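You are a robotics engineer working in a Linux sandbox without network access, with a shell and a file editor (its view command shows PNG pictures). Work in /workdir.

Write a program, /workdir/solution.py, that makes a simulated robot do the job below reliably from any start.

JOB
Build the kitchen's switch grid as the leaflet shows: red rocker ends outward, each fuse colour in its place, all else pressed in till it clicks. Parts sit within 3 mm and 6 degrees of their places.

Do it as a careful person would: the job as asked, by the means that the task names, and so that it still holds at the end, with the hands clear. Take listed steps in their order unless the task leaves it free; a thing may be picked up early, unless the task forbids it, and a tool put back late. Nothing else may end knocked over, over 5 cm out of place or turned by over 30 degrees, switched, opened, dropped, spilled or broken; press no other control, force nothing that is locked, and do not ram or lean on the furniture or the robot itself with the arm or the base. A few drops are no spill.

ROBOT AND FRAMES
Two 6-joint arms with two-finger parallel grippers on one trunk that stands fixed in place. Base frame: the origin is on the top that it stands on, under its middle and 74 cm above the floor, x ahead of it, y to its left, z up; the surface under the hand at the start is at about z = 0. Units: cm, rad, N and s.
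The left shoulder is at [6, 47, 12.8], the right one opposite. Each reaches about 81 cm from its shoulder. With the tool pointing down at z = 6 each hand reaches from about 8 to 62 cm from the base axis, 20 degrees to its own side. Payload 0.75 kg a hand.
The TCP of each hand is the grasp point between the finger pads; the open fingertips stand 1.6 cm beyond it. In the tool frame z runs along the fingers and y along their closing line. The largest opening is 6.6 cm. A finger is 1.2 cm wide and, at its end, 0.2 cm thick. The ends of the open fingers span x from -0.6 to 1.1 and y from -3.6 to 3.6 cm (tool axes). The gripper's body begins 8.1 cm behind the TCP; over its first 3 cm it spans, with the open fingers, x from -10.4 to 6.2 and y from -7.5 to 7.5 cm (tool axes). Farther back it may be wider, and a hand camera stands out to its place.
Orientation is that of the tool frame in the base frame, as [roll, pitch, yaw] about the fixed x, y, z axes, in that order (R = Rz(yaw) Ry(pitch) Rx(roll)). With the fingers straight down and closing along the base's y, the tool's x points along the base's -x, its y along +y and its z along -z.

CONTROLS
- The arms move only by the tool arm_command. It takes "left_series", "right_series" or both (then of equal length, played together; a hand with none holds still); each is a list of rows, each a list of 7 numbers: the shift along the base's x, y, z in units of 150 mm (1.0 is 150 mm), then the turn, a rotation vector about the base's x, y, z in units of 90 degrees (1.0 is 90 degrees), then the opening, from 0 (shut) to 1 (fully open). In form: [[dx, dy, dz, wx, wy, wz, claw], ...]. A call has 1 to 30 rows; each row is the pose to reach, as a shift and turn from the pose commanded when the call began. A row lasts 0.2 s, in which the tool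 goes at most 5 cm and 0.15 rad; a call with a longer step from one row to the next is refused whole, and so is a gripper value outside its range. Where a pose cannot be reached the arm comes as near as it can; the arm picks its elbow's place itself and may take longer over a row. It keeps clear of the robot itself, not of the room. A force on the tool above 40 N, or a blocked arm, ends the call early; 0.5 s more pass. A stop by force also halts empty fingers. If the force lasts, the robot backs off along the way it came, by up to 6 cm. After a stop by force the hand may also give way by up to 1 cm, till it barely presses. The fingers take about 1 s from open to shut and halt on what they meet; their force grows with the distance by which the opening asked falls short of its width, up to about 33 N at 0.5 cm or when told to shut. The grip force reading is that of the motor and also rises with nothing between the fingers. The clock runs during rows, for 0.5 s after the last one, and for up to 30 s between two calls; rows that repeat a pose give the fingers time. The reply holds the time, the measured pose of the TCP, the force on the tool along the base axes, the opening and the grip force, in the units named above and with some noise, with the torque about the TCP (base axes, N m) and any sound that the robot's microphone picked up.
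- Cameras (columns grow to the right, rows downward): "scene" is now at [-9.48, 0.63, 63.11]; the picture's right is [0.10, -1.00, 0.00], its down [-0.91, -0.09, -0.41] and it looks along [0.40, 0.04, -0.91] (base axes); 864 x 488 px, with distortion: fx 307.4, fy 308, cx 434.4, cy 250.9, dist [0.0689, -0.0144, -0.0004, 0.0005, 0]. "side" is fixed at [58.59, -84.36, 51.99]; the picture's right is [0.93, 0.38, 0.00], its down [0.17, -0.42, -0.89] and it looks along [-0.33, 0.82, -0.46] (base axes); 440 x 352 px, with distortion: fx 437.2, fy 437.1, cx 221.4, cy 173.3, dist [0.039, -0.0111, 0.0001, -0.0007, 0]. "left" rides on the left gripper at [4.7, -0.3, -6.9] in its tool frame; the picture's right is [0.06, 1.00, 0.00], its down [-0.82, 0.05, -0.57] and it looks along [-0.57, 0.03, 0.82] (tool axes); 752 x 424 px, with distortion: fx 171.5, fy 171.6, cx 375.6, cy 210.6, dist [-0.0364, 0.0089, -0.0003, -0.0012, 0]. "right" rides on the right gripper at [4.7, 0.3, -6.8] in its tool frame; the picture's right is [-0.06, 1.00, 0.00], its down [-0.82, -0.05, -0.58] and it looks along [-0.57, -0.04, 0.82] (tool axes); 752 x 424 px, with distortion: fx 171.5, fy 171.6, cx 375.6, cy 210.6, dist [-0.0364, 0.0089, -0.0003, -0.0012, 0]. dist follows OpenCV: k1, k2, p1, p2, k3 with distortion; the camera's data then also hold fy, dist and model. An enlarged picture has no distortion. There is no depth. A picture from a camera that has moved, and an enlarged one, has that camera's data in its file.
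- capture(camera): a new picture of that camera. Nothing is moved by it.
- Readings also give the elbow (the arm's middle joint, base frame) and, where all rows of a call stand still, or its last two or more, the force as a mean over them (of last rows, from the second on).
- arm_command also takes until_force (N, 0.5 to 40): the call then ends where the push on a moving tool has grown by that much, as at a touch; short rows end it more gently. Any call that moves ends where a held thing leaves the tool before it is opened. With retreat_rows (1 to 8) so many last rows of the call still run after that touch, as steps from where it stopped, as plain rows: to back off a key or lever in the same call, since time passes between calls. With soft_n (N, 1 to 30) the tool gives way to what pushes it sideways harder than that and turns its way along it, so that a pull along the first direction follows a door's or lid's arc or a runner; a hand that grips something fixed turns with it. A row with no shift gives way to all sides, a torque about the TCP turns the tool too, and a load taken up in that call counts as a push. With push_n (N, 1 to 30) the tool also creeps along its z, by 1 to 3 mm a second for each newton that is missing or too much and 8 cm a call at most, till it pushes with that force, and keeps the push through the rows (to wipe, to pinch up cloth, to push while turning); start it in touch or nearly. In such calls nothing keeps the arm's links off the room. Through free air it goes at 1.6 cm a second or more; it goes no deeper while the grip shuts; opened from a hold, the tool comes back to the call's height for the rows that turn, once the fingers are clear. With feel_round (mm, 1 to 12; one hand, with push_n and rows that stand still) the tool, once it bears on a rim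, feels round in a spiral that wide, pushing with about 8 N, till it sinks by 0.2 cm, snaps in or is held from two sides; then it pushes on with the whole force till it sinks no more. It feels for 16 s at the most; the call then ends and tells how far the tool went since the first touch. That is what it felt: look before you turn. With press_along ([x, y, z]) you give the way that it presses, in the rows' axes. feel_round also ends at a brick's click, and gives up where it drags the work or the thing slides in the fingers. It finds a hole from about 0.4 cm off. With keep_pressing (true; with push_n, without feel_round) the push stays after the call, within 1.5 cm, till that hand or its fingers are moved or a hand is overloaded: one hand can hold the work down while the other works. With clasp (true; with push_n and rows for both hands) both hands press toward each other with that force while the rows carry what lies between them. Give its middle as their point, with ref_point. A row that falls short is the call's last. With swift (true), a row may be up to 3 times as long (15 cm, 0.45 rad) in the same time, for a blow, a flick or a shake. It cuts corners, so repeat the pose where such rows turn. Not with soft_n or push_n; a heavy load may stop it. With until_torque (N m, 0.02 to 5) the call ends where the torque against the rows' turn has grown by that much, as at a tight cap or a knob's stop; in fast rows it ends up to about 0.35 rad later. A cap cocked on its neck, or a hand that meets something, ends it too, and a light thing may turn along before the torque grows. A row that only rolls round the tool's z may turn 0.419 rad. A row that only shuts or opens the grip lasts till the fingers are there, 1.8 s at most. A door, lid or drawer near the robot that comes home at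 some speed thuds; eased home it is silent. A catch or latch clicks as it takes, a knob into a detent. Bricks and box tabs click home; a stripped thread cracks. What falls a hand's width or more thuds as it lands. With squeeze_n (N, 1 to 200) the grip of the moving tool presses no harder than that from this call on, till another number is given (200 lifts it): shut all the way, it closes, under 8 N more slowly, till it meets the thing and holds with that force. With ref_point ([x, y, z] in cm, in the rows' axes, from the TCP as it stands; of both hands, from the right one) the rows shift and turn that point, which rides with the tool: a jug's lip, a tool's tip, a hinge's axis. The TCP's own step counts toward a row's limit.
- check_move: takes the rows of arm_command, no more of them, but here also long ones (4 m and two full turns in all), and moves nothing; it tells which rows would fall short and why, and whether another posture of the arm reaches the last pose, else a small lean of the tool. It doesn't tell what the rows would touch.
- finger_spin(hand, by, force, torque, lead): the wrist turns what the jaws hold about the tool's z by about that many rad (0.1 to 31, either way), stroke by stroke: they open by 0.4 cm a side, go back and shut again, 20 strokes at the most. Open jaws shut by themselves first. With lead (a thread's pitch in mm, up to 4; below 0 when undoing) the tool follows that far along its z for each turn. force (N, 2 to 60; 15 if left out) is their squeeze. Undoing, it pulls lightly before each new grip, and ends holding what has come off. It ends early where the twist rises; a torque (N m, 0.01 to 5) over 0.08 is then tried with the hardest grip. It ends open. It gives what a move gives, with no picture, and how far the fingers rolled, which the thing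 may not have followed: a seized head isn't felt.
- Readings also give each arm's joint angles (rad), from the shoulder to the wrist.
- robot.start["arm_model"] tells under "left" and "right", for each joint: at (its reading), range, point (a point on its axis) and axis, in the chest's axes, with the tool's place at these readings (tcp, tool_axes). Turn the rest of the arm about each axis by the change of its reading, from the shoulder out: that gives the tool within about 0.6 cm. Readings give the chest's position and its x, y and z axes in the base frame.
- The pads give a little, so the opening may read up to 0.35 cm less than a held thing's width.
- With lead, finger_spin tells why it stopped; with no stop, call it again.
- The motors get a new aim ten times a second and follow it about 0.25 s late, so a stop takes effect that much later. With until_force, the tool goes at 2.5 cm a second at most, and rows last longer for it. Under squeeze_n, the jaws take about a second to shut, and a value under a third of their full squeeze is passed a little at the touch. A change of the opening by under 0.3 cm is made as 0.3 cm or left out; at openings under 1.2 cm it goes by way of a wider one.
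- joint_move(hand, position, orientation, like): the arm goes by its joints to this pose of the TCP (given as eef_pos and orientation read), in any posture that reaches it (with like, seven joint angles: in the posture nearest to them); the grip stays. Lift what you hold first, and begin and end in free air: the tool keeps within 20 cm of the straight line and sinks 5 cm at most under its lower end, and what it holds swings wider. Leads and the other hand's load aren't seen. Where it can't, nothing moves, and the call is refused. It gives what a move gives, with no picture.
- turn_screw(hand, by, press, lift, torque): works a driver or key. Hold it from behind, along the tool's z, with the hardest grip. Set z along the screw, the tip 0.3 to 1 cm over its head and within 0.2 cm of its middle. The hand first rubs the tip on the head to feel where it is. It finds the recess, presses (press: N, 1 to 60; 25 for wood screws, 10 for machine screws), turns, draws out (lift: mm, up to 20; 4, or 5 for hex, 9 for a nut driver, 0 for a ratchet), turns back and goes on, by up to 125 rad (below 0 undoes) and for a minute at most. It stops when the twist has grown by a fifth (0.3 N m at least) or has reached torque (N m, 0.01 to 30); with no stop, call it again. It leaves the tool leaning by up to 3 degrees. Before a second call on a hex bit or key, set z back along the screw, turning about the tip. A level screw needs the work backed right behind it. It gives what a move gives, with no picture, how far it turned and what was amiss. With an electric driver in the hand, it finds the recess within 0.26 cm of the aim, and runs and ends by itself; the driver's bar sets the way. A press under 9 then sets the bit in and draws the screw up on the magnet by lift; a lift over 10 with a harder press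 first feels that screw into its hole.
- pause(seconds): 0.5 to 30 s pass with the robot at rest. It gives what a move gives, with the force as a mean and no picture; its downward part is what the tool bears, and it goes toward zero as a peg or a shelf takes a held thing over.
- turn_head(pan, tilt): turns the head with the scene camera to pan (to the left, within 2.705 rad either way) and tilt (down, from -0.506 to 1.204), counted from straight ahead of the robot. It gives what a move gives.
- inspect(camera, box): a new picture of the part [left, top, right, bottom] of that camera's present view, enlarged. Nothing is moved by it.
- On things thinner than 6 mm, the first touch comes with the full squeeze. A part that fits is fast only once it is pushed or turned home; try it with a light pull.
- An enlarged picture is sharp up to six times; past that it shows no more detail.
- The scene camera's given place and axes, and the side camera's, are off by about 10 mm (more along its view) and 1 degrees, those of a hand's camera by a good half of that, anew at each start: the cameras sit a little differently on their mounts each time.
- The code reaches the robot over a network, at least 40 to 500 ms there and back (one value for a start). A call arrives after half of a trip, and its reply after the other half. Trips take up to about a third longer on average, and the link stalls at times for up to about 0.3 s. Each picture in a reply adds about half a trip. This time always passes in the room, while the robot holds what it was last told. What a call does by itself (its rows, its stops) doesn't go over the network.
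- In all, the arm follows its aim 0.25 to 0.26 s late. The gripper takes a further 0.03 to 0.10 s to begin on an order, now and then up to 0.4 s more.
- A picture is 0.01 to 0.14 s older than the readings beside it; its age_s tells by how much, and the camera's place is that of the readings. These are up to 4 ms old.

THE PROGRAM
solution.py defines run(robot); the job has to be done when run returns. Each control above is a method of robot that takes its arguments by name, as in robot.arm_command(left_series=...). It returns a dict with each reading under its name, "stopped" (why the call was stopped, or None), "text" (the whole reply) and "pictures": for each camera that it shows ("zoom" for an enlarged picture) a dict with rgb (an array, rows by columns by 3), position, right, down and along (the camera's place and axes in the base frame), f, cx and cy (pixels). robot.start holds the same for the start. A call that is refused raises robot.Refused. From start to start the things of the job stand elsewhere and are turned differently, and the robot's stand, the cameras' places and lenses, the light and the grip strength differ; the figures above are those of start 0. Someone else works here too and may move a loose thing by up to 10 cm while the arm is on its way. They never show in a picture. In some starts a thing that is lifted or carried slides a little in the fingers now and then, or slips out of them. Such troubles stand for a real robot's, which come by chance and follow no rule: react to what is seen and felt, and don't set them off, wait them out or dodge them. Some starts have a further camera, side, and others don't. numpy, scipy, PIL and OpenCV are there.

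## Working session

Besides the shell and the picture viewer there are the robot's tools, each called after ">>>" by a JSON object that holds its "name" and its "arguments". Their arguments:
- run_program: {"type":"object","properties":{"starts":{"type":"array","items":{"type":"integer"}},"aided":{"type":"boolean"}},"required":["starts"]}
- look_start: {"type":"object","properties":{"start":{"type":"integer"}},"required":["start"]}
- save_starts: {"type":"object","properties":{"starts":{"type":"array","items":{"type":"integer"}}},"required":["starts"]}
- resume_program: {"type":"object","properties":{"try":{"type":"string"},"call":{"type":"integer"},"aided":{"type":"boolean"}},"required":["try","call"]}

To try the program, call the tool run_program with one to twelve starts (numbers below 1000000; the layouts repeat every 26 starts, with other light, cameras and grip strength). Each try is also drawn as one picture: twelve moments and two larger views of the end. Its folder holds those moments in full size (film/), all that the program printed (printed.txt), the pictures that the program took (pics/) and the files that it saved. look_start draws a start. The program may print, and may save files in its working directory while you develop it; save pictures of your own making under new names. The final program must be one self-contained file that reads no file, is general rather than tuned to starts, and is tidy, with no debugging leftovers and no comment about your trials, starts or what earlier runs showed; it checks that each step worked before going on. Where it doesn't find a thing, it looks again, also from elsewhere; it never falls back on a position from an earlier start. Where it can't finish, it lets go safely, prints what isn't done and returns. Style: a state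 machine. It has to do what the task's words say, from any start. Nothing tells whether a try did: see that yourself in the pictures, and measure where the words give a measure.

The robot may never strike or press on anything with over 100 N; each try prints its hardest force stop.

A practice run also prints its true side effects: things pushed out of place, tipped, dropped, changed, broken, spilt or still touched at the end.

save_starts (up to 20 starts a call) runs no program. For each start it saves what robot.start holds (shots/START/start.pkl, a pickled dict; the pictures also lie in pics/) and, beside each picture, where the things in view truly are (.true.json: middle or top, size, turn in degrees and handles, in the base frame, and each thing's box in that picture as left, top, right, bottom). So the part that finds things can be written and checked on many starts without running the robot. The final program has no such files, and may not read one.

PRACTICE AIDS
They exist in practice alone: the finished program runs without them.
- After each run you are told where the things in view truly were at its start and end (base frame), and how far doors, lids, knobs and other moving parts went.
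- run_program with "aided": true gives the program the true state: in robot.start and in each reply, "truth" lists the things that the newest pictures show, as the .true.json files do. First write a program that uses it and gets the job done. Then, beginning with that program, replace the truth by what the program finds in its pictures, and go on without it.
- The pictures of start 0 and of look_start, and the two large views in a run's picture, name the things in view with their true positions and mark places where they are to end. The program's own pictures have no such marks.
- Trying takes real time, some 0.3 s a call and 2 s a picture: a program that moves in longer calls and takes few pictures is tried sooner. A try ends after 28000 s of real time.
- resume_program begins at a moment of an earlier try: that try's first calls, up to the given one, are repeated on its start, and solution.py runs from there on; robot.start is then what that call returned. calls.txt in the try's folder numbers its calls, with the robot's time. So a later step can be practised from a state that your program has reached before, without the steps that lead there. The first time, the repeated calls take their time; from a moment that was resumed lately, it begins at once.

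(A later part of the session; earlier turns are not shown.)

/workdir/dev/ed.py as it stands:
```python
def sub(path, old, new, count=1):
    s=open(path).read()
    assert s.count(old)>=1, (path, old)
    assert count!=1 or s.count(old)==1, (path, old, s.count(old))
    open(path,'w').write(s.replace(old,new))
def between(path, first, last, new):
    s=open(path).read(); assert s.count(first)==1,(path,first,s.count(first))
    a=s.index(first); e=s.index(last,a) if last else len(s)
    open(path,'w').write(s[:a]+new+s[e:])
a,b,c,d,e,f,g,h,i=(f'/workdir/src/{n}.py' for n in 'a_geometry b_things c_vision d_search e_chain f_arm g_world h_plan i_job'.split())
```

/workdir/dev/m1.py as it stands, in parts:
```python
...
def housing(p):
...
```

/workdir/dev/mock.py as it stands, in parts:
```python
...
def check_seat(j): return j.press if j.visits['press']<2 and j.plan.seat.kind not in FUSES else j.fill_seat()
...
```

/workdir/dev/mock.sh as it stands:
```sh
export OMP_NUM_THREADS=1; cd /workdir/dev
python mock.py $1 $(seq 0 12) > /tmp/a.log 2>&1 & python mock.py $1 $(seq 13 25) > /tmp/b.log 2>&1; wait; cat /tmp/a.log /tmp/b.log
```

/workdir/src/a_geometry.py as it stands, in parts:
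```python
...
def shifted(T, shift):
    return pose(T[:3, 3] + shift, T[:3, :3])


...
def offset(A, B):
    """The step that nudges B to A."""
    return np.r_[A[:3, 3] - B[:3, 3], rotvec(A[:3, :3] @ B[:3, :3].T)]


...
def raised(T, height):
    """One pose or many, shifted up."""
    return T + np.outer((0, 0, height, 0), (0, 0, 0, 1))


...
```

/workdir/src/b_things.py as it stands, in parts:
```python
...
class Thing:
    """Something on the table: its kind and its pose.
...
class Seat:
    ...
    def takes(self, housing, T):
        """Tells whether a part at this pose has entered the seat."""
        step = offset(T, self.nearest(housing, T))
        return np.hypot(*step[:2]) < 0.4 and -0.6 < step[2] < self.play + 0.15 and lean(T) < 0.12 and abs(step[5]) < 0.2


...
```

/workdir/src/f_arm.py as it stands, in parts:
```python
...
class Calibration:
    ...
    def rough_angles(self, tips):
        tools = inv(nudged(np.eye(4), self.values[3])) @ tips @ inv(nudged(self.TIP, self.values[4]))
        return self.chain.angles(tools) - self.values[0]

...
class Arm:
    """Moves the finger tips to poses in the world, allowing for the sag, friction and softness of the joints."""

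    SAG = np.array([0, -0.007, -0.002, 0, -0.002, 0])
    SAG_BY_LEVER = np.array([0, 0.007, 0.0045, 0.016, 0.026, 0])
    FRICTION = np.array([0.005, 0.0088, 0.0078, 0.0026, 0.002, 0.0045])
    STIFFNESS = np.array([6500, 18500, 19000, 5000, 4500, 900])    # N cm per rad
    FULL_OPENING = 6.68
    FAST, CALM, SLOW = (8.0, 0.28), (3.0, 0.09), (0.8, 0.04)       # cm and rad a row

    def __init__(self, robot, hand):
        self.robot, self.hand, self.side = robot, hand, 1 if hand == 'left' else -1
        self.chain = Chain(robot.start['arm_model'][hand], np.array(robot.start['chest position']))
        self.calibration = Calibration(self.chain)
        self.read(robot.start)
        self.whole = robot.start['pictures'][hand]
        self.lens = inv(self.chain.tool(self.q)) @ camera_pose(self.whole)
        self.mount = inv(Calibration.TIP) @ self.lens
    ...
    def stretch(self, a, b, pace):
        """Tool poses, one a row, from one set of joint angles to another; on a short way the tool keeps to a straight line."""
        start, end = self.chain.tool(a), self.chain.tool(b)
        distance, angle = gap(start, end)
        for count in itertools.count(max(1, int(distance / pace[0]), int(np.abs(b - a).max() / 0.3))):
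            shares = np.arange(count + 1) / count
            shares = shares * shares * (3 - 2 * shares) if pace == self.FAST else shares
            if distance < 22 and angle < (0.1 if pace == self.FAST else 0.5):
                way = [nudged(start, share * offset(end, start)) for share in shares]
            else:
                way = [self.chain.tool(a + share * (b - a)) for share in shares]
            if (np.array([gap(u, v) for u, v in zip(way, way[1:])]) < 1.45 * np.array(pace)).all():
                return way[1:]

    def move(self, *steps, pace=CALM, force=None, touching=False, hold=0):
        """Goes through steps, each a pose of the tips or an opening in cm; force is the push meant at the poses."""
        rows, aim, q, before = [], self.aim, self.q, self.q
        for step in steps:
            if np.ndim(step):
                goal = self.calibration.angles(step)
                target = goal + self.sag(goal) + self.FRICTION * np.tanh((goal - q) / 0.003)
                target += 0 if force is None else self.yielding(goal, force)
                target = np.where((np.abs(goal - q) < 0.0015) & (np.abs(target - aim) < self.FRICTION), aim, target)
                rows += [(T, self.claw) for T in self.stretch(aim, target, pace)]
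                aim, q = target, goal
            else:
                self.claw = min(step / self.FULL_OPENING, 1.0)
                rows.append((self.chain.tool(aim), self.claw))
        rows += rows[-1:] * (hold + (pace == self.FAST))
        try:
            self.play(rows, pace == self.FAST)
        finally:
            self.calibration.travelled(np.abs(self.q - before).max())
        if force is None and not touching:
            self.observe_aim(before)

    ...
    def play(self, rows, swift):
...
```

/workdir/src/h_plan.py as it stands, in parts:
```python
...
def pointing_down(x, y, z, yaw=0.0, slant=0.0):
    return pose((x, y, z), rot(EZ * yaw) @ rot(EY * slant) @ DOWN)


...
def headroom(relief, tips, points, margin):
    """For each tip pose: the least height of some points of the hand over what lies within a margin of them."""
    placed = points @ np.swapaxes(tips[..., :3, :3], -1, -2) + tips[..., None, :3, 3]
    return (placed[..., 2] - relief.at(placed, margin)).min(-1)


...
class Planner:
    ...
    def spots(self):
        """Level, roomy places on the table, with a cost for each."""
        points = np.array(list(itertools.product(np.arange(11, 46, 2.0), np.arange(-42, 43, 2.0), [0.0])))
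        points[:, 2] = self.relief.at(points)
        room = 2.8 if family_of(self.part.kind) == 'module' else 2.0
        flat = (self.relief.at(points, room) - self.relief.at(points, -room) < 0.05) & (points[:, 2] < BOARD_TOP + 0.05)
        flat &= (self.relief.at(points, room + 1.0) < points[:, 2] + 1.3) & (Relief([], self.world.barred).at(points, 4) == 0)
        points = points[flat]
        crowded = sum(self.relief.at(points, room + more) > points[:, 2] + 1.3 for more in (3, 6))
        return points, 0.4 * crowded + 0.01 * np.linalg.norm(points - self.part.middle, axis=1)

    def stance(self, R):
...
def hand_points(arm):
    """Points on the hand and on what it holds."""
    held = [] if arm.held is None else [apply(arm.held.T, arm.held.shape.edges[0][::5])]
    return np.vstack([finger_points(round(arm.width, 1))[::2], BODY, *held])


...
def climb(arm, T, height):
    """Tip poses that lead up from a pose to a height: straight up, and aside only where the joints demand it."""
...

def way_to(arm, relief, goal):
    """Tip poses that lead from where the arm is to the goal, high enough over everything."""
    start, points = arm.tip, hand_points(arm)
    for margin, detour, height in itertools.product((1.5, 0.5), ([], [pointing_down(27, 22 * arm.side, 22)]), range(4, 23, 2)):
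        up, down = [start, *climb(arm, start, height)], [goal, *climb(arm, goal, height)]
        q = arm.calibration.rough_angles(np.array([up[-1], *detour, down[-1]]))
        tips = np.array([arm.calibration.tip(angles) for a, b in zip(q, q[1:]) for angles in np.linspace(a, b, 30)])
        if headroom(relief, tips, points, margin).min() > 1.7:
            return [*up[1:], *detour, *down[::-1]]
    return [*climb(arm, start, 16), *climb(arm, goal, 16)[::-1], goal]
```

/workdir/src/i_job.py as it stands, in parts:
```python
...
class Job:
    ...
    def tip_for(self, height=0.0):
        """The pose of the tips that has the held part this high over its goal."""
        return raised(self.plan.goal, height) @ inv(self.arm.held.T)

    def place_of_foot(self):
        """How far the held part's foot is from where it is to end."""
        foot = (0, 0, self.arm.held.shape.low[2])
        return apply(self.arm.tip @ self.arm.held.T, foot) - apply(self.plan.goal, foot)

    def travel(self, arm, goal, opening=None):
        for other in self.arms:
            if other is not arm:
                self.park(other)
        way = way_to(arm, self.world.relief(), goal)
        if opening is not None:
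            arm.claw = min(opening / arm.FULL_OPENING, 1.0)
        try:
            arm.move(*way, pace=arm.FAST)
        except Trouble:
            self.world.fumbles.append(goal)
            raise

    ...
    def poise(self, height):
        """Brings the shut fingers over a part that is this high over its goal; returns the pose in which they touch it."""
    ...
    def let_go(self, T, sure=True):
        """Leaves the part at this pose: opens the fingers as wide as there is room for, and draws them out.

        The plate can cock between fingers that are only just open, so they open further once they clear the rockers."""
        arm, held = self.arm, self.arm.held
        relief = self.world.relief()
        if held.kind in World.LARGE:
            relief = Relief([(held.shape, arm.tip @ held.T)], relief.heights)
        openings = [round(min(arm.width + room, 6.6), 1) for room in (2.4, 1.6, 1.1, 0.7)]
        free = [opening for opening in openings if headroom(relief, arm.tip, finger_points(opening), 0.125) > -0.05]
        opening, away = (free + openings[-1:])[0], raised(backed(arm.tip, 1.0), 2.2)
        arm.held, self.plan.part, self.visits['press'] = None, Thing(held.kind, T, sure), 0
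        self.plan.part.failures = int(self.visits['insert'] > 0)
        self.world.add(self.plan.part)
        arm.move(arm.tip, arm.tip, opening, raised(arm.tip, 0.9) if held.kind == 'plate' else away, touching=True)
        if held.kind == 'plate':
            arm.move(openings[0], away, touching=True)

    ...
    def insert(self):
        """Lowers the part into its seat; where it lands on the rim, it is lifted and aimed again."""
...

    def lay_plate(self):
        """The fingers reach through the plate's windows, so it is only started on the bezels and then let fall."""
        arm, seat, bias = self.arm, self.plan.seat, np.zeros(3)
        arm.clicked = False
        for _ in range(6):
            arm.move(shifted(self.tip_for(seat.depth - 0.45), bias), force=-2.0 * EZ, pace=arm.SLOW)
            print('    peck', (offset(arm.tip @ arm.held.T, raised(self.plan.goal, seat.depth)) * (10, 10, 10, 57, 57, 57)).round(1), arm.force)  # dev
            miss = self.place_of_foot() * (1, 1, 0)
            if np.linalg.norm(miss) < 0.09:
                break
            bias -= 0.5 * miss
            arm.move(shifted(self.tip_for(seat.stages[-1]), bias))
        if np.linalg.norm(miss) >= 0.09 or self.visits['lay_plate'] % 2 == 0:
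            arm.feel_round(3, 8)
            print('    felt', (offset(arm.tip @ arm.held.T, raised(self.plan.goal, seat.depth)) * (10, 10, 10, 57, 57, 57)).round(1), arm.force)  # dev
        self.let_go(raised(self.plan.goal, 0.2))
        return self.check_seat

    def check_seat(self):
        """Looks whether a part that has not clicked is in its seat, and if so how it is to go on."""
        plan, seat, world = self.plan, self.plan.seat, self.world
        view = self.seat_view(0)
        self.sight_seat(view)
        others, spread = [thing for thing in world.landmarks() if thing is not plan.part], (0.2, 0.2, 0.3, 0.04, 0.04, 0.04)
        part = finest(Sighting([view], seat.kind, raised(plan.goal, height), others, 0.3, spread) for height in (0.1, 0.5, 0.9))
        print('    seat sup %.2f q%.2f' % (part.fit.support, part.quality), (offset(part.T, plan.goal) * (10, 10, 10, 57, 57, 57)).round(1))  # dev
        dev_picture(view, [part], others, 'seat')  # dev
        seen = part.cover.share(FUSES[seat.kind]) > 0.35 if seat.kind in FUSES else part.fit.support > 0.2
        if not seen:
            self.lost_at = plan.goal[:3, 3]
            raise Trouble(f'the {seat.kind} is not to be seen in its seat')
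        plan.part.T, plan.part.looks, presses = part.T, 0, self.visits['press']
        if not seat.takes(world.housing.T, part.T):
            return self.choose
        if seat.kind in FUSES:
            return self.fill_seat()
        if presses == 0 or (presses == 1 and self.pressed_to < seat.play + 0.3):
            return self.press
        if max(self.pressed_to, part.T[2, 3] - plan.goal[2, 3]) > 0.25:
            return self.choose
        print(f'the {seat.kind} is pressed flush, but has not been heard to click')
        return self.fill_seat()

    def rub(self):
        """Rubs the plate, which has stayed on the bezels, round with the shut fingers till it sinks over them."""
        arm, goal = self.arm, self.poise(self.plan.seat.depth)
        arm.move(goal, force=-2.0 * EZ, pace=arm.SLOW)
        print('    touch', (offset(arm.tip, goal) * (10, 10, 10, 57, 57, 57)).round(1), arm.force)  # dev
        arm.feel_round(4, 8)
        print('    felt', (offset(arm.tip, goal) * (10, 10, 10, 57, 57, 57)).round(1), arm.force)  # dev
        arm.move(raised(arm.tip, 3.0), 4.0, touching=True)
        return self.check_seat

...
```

```bash
cd /workdir && python - <<'E'
import sys; sys.path.insert(0,'dev')
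from ed import *
between(i,'    def lay_plate(self):','    def check_seat(self):','''    def lay_plate(self):
        """The fingers reach through the plate's windows, so it is only started on the bezels and then let fall."""
        arm, seat, bias = self.arm, self.plan.seat, np.zeros(3)
        arm.clicked = False
        for again in (True, True, False):
            arm.move(shifted(self.tip_for(seat.depth - 0.45), bias), force=-2.0 * EZ, pace=arm.SLOW)
            print('    peck', (offset(arm.tip @ arm.held.T, raised(self.plan.goal, seat.depth)) * (10, 10, 10, 57, 57, 57)).round(1), arm.force)  # dev
            miss = self.place_of_foot() * (1, 1, 0)
            if not again or np.linalg.norm(miss) < 0.13:
                break
            bias -= 0.5 * miss
            arm.move(shifted(self.tip_for(seat.stages[-1] + 0.2), bias))
        self.let_go(raised(self.plan.goal, 0.2))
        return self.check_seat

''')
sub(i,'''        if not seat.takes(world.housing.T, part.T):
            return self.choose
        if seat.kind in FUSES:
''','''        if seat.kind == 'plate' and self.visits['rub'] < 2 and seat.takes(world.housing.T, raised(part.T, -seat.depth)):
            return self.rub
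        if not seat.takes(world.housing.T, part.T):
            return self.choose
        if seat.kind in FUSES:
''')
sub(i,"self.arm, self.poise(self.plan.seat.depth)","self.arm, self.poise(self.plan.part.T[2, 3] - self.plan.goal[2, 3])")
sub(i,'''        arm.held, self.plan.part, self.visits['press'] = None, Thing(held.kind, T, sure), 0
''','''        arm.held, self.plan.part = None, Thing(held.kind, T, sure)
        self.visits['press'] = self.visits['rub'] = 0
''')
sub(i,"            arm.move(*way, pace=arm.FAST)\n","            arm.move(*way, pace=arm.CARRYING if arm.held else arm.FAST)\n")
sub(f,"    FAST, CALM, SLOW = (8.0, 0.28), (3.0, 0.09), (0.8, 0.04)       # cm and rad a row\n",
      "    FAST, CARRYING, CALM, SLOW = (8.0, 0.28), (5.0, 0.2), (3.0, 0.09), (0.8, 0.04)    # cm and rad a row\n")
sub(f,'''        distance, angle = gap(start, end)
        for count''','''        (distance, angle), swift = gap(start, end), pace > self.CALM
        for count''')
sub(f,"(3 - 2 * shares) if pace == self.FAST else shares","(3 - 2 * shares) if swift else shares")
sub(f,"(0.1 if pace == self.FAST else 0.5)","(0.1 if swift else 0.5)")
sub(f,"        rows, aim, q, before = [], self.aim, self.q, self.q\n","        rows, aim, q, before, swift = [], self.aim, self.q, self.q, pace > self.CALM\n")
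sub(f,"(hold + (pace == self.FAST))","(hold + swift)")
sub(f,"self.play(rows, pace == self.FAST)","self.play(rows, swift)")
sub(h,'''        return points, 0.4 * crowded + 0.01 * np.linalg.norm(points - self.part.middle, axis=1)
''','''        near_edge = np.maximum(np.abs(points[:, 1]) - 32, 0)
        return points, 0.4 * crowded + 0.1 * near_edge + 0.01 * np.linalg.norm(points - self.part.middle, axis=1)
''')
E
grep -n "FAST\|pace" src/*.py dev/mock.py | cut -c1-170; cat dev/mock.py | cut -c1-220
```

```text
src/c_vision.py:127:            rows = rows[np.linspace(0, len(rows) - 1, most).astype(int)]
src/f_arm.py:96:    FAST, CARRYING, CALM, SLOW = (8.0, 0.28), (5.0, 0.2), (3.0, 0.09), (0.8, 0.04)    # cm and rad a row
src/f_arm.py:151:    def stretch(self, a, b, pace):
src/f_arm.py:154:        (distance, angle), swift = gap(start, end), pace > self.CALM
src/f_arm.py:155:        for count in itertools.count(max(1, int(distance / pace[0]), int(np.abs(b - a).max() / 0.3))):
src/f_arm.py:162:            if (np.array([gap(u, v) for u, v in zip(way, way[1:])]) < 1.45 * np.array(pace)).all():
src/f_arm.py:165:    def move(self, *steps, pace=CALM, force=None, touching=False, hold=0):
src/f_arm.py:167:        rows, aim, q, before, swift = [], self.aim, self.q, self.q, pace > self.CALM
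src/f_arm.py:174:                rows += [(T, self.claw) for T in self.stretch(aim, target, pace)]
src/f_arm.py:246:        shifts = itertools.product(np.linspace(-1.6, 1.6, 4), np.linspace(-1.8, 1.8, 5), np.linspace(-2, 2, 5))
src/h_plan.py:88:        xs = np.linspace(-0.5 - 0.372 * back, 0.5 + 0.19 * back + 0.5 * (back > 6), 3)
src/h_plan.py:97:    for back in backs for y in np.linspace(-width, width, 2 + int(width / 1.6))])
src/h_plan.py:317:    steps = np.array([raised(T, rise) for rise in np.linspace(0.3, height - T[2, 3], 30)])
src/h_plan.py:332:        tips = np.array([arm.calibration.tip(angles) for a, b in zip(q, q[1:]) for angles in np.linspace(a, b, 30)])
src/i_job.py:59:            arm.move(*way, pace=arm.CARRYING if arm.held else arm.FAST)
src/i_job.py:67:            arm.move(*(way_to(arm, self.world.relief(), rest) if self.world.stands else [rest]), pace=arm.FAST)
src/i_job.py:147:            arm.move(shifted(self.tip_for(seat.depth - deeper), shift), force=-2.0 * EZ, pace=arm.SLOW)
src/i_job.py:162:                arm.move(goal, force=-force * EZ, pace=arm.SLOW)
src/i_job.py:206:        arm.move(self.tip_for(), force=-1.5 * EZ, pace=arm.SLOW)
src/i_job.py:440:            arm.move(shifted(self.tip_for(seat.depth - 0.45), bias), force=-2.0 * EZ, pace=arm.SLOW)
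src/i_job.py:480:        arm.move(goal, force=-2.0 * EZ, pace=arm.SLOW)
# logic test of the state machine: ideal arms, no vision
from lib import *
import lib,random,io,contextlib
DEV['pics']=False; cv2.setNumThreads(1); V='-v' in sys.argv; CHAOS=0.12*('-c' in sys.argv)
class Fake:
    class Refused(Exception): pass
    def __init__(s,job): s.job=job; s.t=0; s.count=0; s.cmd={a.hand:a.chain.tool(a.aim) for a in job.arms}; s.w={a.hand:6.6 for a in job.arms}; s.notes=[]
    def save(s): pass
    def arm_command(s,swift=False,**k):
        hand='left' if 'left_series' in k else 'right'; rows=np.array(k[hand+'_series']); job=s.job; arm=[a for a in job.arms if a.hand==hand][0]
        assert 1<=len(rows)<=30 and np.isfinite(rows).all() and 0<=rows[:,6].min() and rows[:,6].max()<=1
        Ts=[s.cmd[hand]]+[nudged(s.cmd[hand],np.r_[r[:3]*15,r[3:6]*np.pi/2]) for r in rows]
        for a,b in zip(Ts,Ts[1:]): d,an=gap(a,b); assert d<=5*(1+2*swift) and an<=0.15*(1+2*swift),(d,an)
        s.cmd[hand]=Ts[-1]; s.t+=0.2*len(rows)+0.9; s.count+=1
        Q=arm.chain.angles(np.array(Ts)); over=np.maximum(arm.chain.limits[:,0]-Q,Q-arm.chain.limits[:,1]).max(0); q=Q[-1]
        short=max(gap(arm.chain.tool(a),T)[0] for a,T in zip(Q,Ts)); jump=np.abs(np.diff(Q,axis=0)).max()
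        if over.max()>0.0 or short>0.3 or jump>0.75 or Q[:,4].min()<0.15: s.notes.append(f'{s.count} {s.state} over {over.max():.2f} j{over.argmax()+1} short {short:.1f} jump {jump:.2f} q5 {Q[:,4].min():.2f} '+str(Ts[0][
        if swift:
            rel=job.world.relief(); tips=np.array([arm.calibration.tip(a-arm.sag(a)) for a in arm.chain.angles(np.array([nudged(a,offset(b,a)*f) for a,b in zip(Ts,Ts[1:]) for f in (0.33,0.67,1)]))])
            pts=np.vstack([BODY,finger_points(round(rows[-1,6]*6.68 or s.w[hand],1))]+([apply(arm.held.T,arm.held.shape.corners)] if arm.held else [])); h=headroom(rel,tips,pts,0)
            far=np.linalg.norm(tips[:,:2,3]-tips[0,:2,3],axis=1)>0.6
            if h[far].min(initial=9)<0.3: s.notes.append(f'{s.count} {s.state} HIT {h[far].min():.1f} at '+str(tips[far][h[far].argmin(),:3,3].round(1))+str(tips[0,:3,3].round(0))+str(tips[-1,:3,3].round(0)))
        q=q-arm.sag(q); q-=np.clip(q-arm.q,-arm.FRICTION,arm.FRICTION); T=arm.chain.tool(q); heard=None; F=np.zeros(3); stopped=None
        st=s.state
        if st in('insert','push_home','press','lay_plate'):
            tip=arm.calibration.tip(q); floor=job.tip_for(0.7*(st=='lay_plate'))[2,3] if arm.held else job.plan.goal[2,3]+(BEZEL_TOP if job.plan.seat.kind in('switch','holder') else SHAPES[job.plan.seat.kind].high[2])
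            if st=='insert' and random.random()<4*CHAOS: floor+=job.plan.seat.depth
            if tip[2,3]<floor: F[2]=8*(floor-tip[2,3]); T=raised(T,floor-tip[2,3]); heard='snap' if F[2]>18 and random.random()>4*CHAOS else None
        if rows[-1,6]>0: s.w[hand]=rows[-1,6]*6.68
        elif st=='grasp': s.w[hand]=job.plan.grip.width-0.1 if random.random()>CHAOS else 0.0
        elif not arm.held: s.w[hand]=0.0
        if swift and random.random()<CHAOS/4: stopped='force'
        return {hand+'_eef_pos':T[:3,3],hand+'_orientation':Rotation.from_matrix(T[:3,:3]).as_euler('xyz'),hand+'_grip_width':s.w[hand],hand+'_ft_force':F,'stopped':stopped,'text':'','heard':heard}
Arm.look=lambda s,*a,**k:type('V',(),dict(T=s.tip@s.mount))(); World.orient=lambda *a:np.eye(4); World.follow=lambda *a:True; World.parts_in=lambda *a:[]; World.adopt=lambda *a:None; World.scene_view=lambda *a:None
def survey(w):
    w.loose+=[p for p in w.gone if not any(p is q for q in w.loose)]; w.gone=[]
    for p in w.loose: p.failures=0
World.survey=survey
def examine(w,views,part):
    if random.random()<2*CHAOS: part.T=shifted(part.T,(0.4,0,0))
    ok=random.random()>2*CHAOS
    if ok: part.looks=max(part.looks,len(views))
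    return ok
lc=Job.look_closer
def look_closer(j):
    try: return lc(j)
    except Trouble:
        if j.plan.part.kind not in World.LARGE: j.world.gone.append(j.plan.part)
        raise
Job.look_closer=look_closer
World.examine=examine; Job.sight_seat=lambda *a:random.random()>CHAOS/2
def hold(j,view):
    if random.random()<CHAOS/2: g=j.plan.grip; j.plan.grip=Grip(g.T,g.width,g.opening-g.width,0,g.seats and random.random()<.5); return False
    return True
Job.check_hold=hold
def check_seat(j): return j.press if j.visits['press']<2 and j.plan.seat.kind not in FUSES else j.fill_seat()
Job.check_seat=check_seat
for n in [int(a) for a in sys.argv[1:] if a[0]!='-']:
    random.seed(n); old,vs,tr=cached(n); w=old.world; w.loose,_=pickle.load(open(f'cache/loose{n:02d}.pkl','rb')); w.steps=leaflet(); w.robot_parts=[(ARM_BASE,T) for _,T in w.robot_parts[:2]]+w.robot_parts[2:]
    for t in [*w.loose,*w.large.values()]: t.looks=t.failures=0; w.gone=[]
    job=Job.__new__(Job); job.arms,job.world,job.plan,job.lost_at,job.visits=old.arms,w,None,None,collections.Counter(); job.after_trouble=job.recover
    r=job.robot=Fake(job); t0=time.process_time(); C=collections.Counter(); out=io.StringIO()
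    for a in job.arms: a.robot=r; a.clicked=False
    state=job.search if CHAOS else job.choose
    with contextlib.redirect_stdout(sys.stdout if V else out):
        while state:
            r.state=state.__name__; C[r.state]+=1; print(f'[{r.count} {r.t:.0f}]',r.state); state=job.step(state)
        job.finish()
    t=out.getvalue(); open(f'/tmp/mock{n}.txt','w').write(t)
    print('%d t %.0f calls %d cpu %.0f picks %d looks %d %s'%(n,r.t,r.count,time.process_time()-t0,C['grasp'],C['look_closer'],t.strip().split('\n')[-1]),*r.notes,sep='\n   ' if r.notes else ' ')
    if 'Traceback' in t: i=t.index('Traceback'); print(t[i-300:i+1500])
```

```bash
cd /workdir && python - <<'E'
import sys; sys.path.insert(0,'dev')
from ed import *
between(h,'def way_to(arm, relief, goal):',None,'''def track(arm, *stops):
    """The poses that the tips pass as the joints go straight from stop to stop."""
    q = arm.calibration.rough_angles(np.array(stops))
    return np.array([arm.calibration.tip(angles) for a, b in zip(q, q[1:]) for angles in np.linspace(a, b, 30)])


def way_to(arm, relief, goal):
    """Tip poses that lead from where the arm is to the goal, high enough over everything.

    Parts lie close to the table's edge, so one that is carried gains its height on the way inward."""
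    start, points = arm.tip, hand_points(arm)
    for margin, detour, height in itertools.product((1.5, 0.5), ([], [pointing_down(27, 22 * arm.side, 22)]), range(4, 23, 2)):
        up, down = [start, *climb(arm, start, height)], [goal, *climb(arm, goal, height)]
        tips = track(arm, up[-1], *detour, down[-1])
        if headroom(relief, tips, points, margin).min() > 1.7:
            outside = arm.held and abs(start[1, 3]) > max(30, abs(tips[12, 1, 3]) + 4)
            lows = ([start, *climb(arm, start, low), tips[12]] for low in range(6, height - 2, 2) if outside)
            up = next((low for low in lows if headroom(relief, track(arm, *low[-2:]), points, margin).min() > 1.7), up)
            return [*up[1:], *detour, *down[::-1]]
    return [*climb(arm, start, 16), *climb(arm, goal, 16)[::-1], goal]
''')
sub(h,'''            return [*up[1:], *detour, *down[::-1]]
''','''            if outside: print('    outside', start[:3, 3].round(0), height, [T[:3, 3].round(0).tolist() for T in up[1:]])  # dev
            return [*up[1:], *detour, *down[::-1]]
''')
E
timeout 560 bash dev/mock.sh | cut -c1-150 | tail -40; cat /tmp/mock*.txt | grep outside | shuf -n 30 --random-source=/etc/passwd; cat /tmp/mock*.txt | grep -c outside
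```

```text
0 t 604 calls 372 cpu 26 picks 29 looks 2 the switch grid is built
1 t 625 calls 387 cpu 31 picks 27 looks 1 the switch grid is built
2 t 571 calls 365 cpu 25 picks 26 looks 0 the switch grid is built
3 t 526 calls 320 cpu 20 picks 22 looks 2 the switch grid is built
4 t 665 calls 410 cpu 29 picks 30 looks 2 the switch grid is built
5 t 555 calls 353 cpu 19 picks 25 looks 0 the switch grid is built
6 t 485 calls 304 cpu 17 picks 21 looks 0 the switch grid is built
7 t 678 calls 411 cpu 37 picks 30 looks 2 the switch grid is built
8 t 533 calls 335 cpu 19 picks 22 looks 0 the switch grid is built
9 t 598 calls 375 cpu 27 picks 28 looks 0 the switch grid is built
10 t 557 calls 353 cpu 23 picks 24 looks 2 the switch grid is built
11 t 611 calls 384 cpu 28 picks 27 looks 3 the switch grid is built
12 t 577 calls 359 cpu 21 picks 25 looks 1 the switch grid is built
13 t 608 calls 390 cpu 27 picks 28 looks 0 the switch grid is built
14 t 518 calls 321 cpu 22 picks 22 looks 1 the switch grid is built
15 t 578 calls 362 cpu 25 picks 25 looks 0 the switch grid is built
   146 approach HIT 0.2 at [18.3 43.6  3.9][32. 13. 11.][18. 44.  4.]
16 t 718 calls 431 cpu 48 picks 33 looks 2 the switch grid is built
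17 t 529 calls 332 cpu 19 picks 22 looks 0 the switch grid is built
18 t 632 calls 390 cpu 29 picks 29 looks 0 the switch grid is built
19 t 558 calls 354 cpu 22 picks 25 looks 1 the switch grid is built
20 t 664 calls 410 cpu 30 picks 30 looks 2 the switch grid is built
21 t 744 calls 445 cpu 51 picks 37 looks 1 the switch grid is built
22 t 610 calls 378 cpu 22 picks 27 looks 1 the switch grid is built
23 t 628 calls 391 cpu 32 picks 28 looks 1 the switch grid is built
24 t 634 calls 390 cpu 36 picks 29 looks 0 the switch grid is built
25 t 652 calls 399 cpu 35 picks 30 looks 2 the switch grid is built
    outside [ 16. -34.   3.] 12 [[16.0, -34.0, 8.0], [28.0, -16.0, 16.0]]
    outside [28. 43.  2.] 6 [[28.0, 43.0, 6.0]]
    outside [ 24. -35.   4.] 8 [[24.0, -35.0, 8.0]]
    outside [ 23. -31.   4.] 12 [[23.0, -31.0, 8.0], [29.0, -18.0, 15.0]]
    outside [31. 45.  3.] 12 [[31.0, 45.0, 6.0], [36.0, 31.0, 13.0]]
    outside [22. 38.  2.] 6 [[22.0, 38.0, 6.0]]
    outside [31. 32.  4.] 14 [[31.0, 32.0, 6.0], [32.0, 24.0, 15.0]]
    outside [25. 32.  4.] 14 [[25.0, 32.0, 6.0], [31.0, 23.0, 16.0]]
    outside [29. 32.  4.] 10 [[29.0, 32.0, 10.0]]
    outside [36. 35.  2.] 10 [[36.0, 35.0, 6.0], [42.0, 20.0, 12.0]]
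    outside [27. 32.  2.] 6 [[27.0, 32.0, 6.0]]
    outside [ 26. -35.   1.] 8 [[26.0, -35.0, 8.0]]
    outside [ 33. -32.   1.] 10 [[33.0, -32.0, 6.0], [38.0, -16.0, 8.0]]
    outside [39. 39.  2.] 8 [[39.0, 39.0, 8.0]]
    outside [ 29. -31.   2.] 12 [[29.0, -31.0, 6.0], [32.0, -14.0, 13.0]]
    outside [39. 32.  2.] 8 [[39.0, 32.0, 8.0]]
    outside [27. 32.  4.] 14 [[27.0, 32.0, 6.0], [27.0, 22.0, 15.0]]
    outside [33. 40.  2.] 10 [[33.0, 40.0, 6.0], [37.0, 27.0, 11.0]]
    outside [ 22. -38.   0.] 6 [[22.0, -38.0, 6.0]]
    outside [37. 37.  3.] 14 [[37.0, 37.0, 6.0], [39.0, 21.0, 14.0]]
    outside [31. 41.  1.] 6 [[31.0, 41.0, 6.0]]
    outside [29. 35.  2.] 8 [[29.0, 35.0, 8.0]]
    outside [25. 32.  2.] 12 [[25.0, 32.0, 6.0], [21.0, 7.0, 12.0]]
    outside [21. 34.  2.] 8 [[21.0, 34.0, 8.0]]
    outside [20. 35.  1.] 6 [[20.0, 35.0, 6.0]]
    outside [ 22. -44.   3.] 10 [[22.0, -44.0, 10.0]]
    outside [26. 44.  2.] 6 [[26.0, 44.0, 6.0]]
    outside [ 36. -38.   4.] 14 [[36.0, -38.0, 8.0], [42.0, -21.0, 16.0]]
    outside [ 39. -38.   2.] 14 [[39.0, -38.0, 8.0], [30.0, -31.0, 10.0]]
    outside [27. 32.  4.] 14 [[27.0, 32.0, 6.0], [33.0, 22.0, 16.0]]
143
```

```bash
cd /workdir; ls; ls dev src runs | head -120; wc -l src/*.py; awk 'length>130 && !/# dev$/ {print FILENAME": "FNR}' src/*.py; df -h . | tail -1
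```

```text
dev
mont.py
pics
runs
shots
solution.py
src
start0
v
dev:
__pycache__
an1.py
an2.py
an3.py
an4.py
an5.py
an6.py
b0.py
b1.py
b2.py
bench
bl.py
build.py
c1.py
cache
cal.pkl
chaos.py
dump.py
e1.py
e2.py
e3.py
e4.py
ed.py
exp1.py
f0.py
f1.py
f2.py
f3.py
fitlib.py
fr.pkl
full.py
g1.py
g2.py
g3.py
gr1.py
h1.py
h2.py
h3.py
h4.py
h5.py
h6.py
h7.py
head.txt
k1.py
k2.py
kin0.py
lib.py
lib0.py
m1.py
m2.py
m3.py
m4.py
m5.py
mock.py
mock.sh
mont.py
mv1.py
mv2.py
mv3.py
mv4.py
mv5.pkl
mv5.py
mv_011_start0.pkl
mv_011_start1.pkl
mv_011_start11.pkl
mv_011_start9.pkl
p1.py
p2.py
p3.py
p3.sh
p4.py
pic.py
q1.py
q2.py
q3.py
r1.py
r2.py
res78.py
res_rub.py
s1.py
s10.py
s11.py
s2.py
s3.py
s4.py
s5.py
s6.py
s7.py
s8.py
s8.sh
s9.py
sc.py
sl1.py
sol021.py
src011
src014
src016
src017
src018
src019
src021
src022
src023
st1.py
st2.py
sum.py
t1.py
t2.py
t3.py
tr.py
v1.py
v2.py
w1.py
w2.py
x_reach.py

runs:
003_start0
004_start1
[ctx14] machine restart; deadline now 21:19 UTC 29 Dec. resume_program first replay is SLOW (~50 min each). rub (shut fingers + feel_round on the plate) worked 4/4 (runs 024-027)
   191 src/a_geometry.py
   153 src/b_things.py
   209 src/c_vision.py
   264 src/d_search.py
    67 src/e_chain.py
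   261 src/f_arm.py
   428 src/g_world.py
   346 src/h_plan.py
   558 src/i_job.py
  2477 total
/dev/vda        252G   12G   70G  14% /
```

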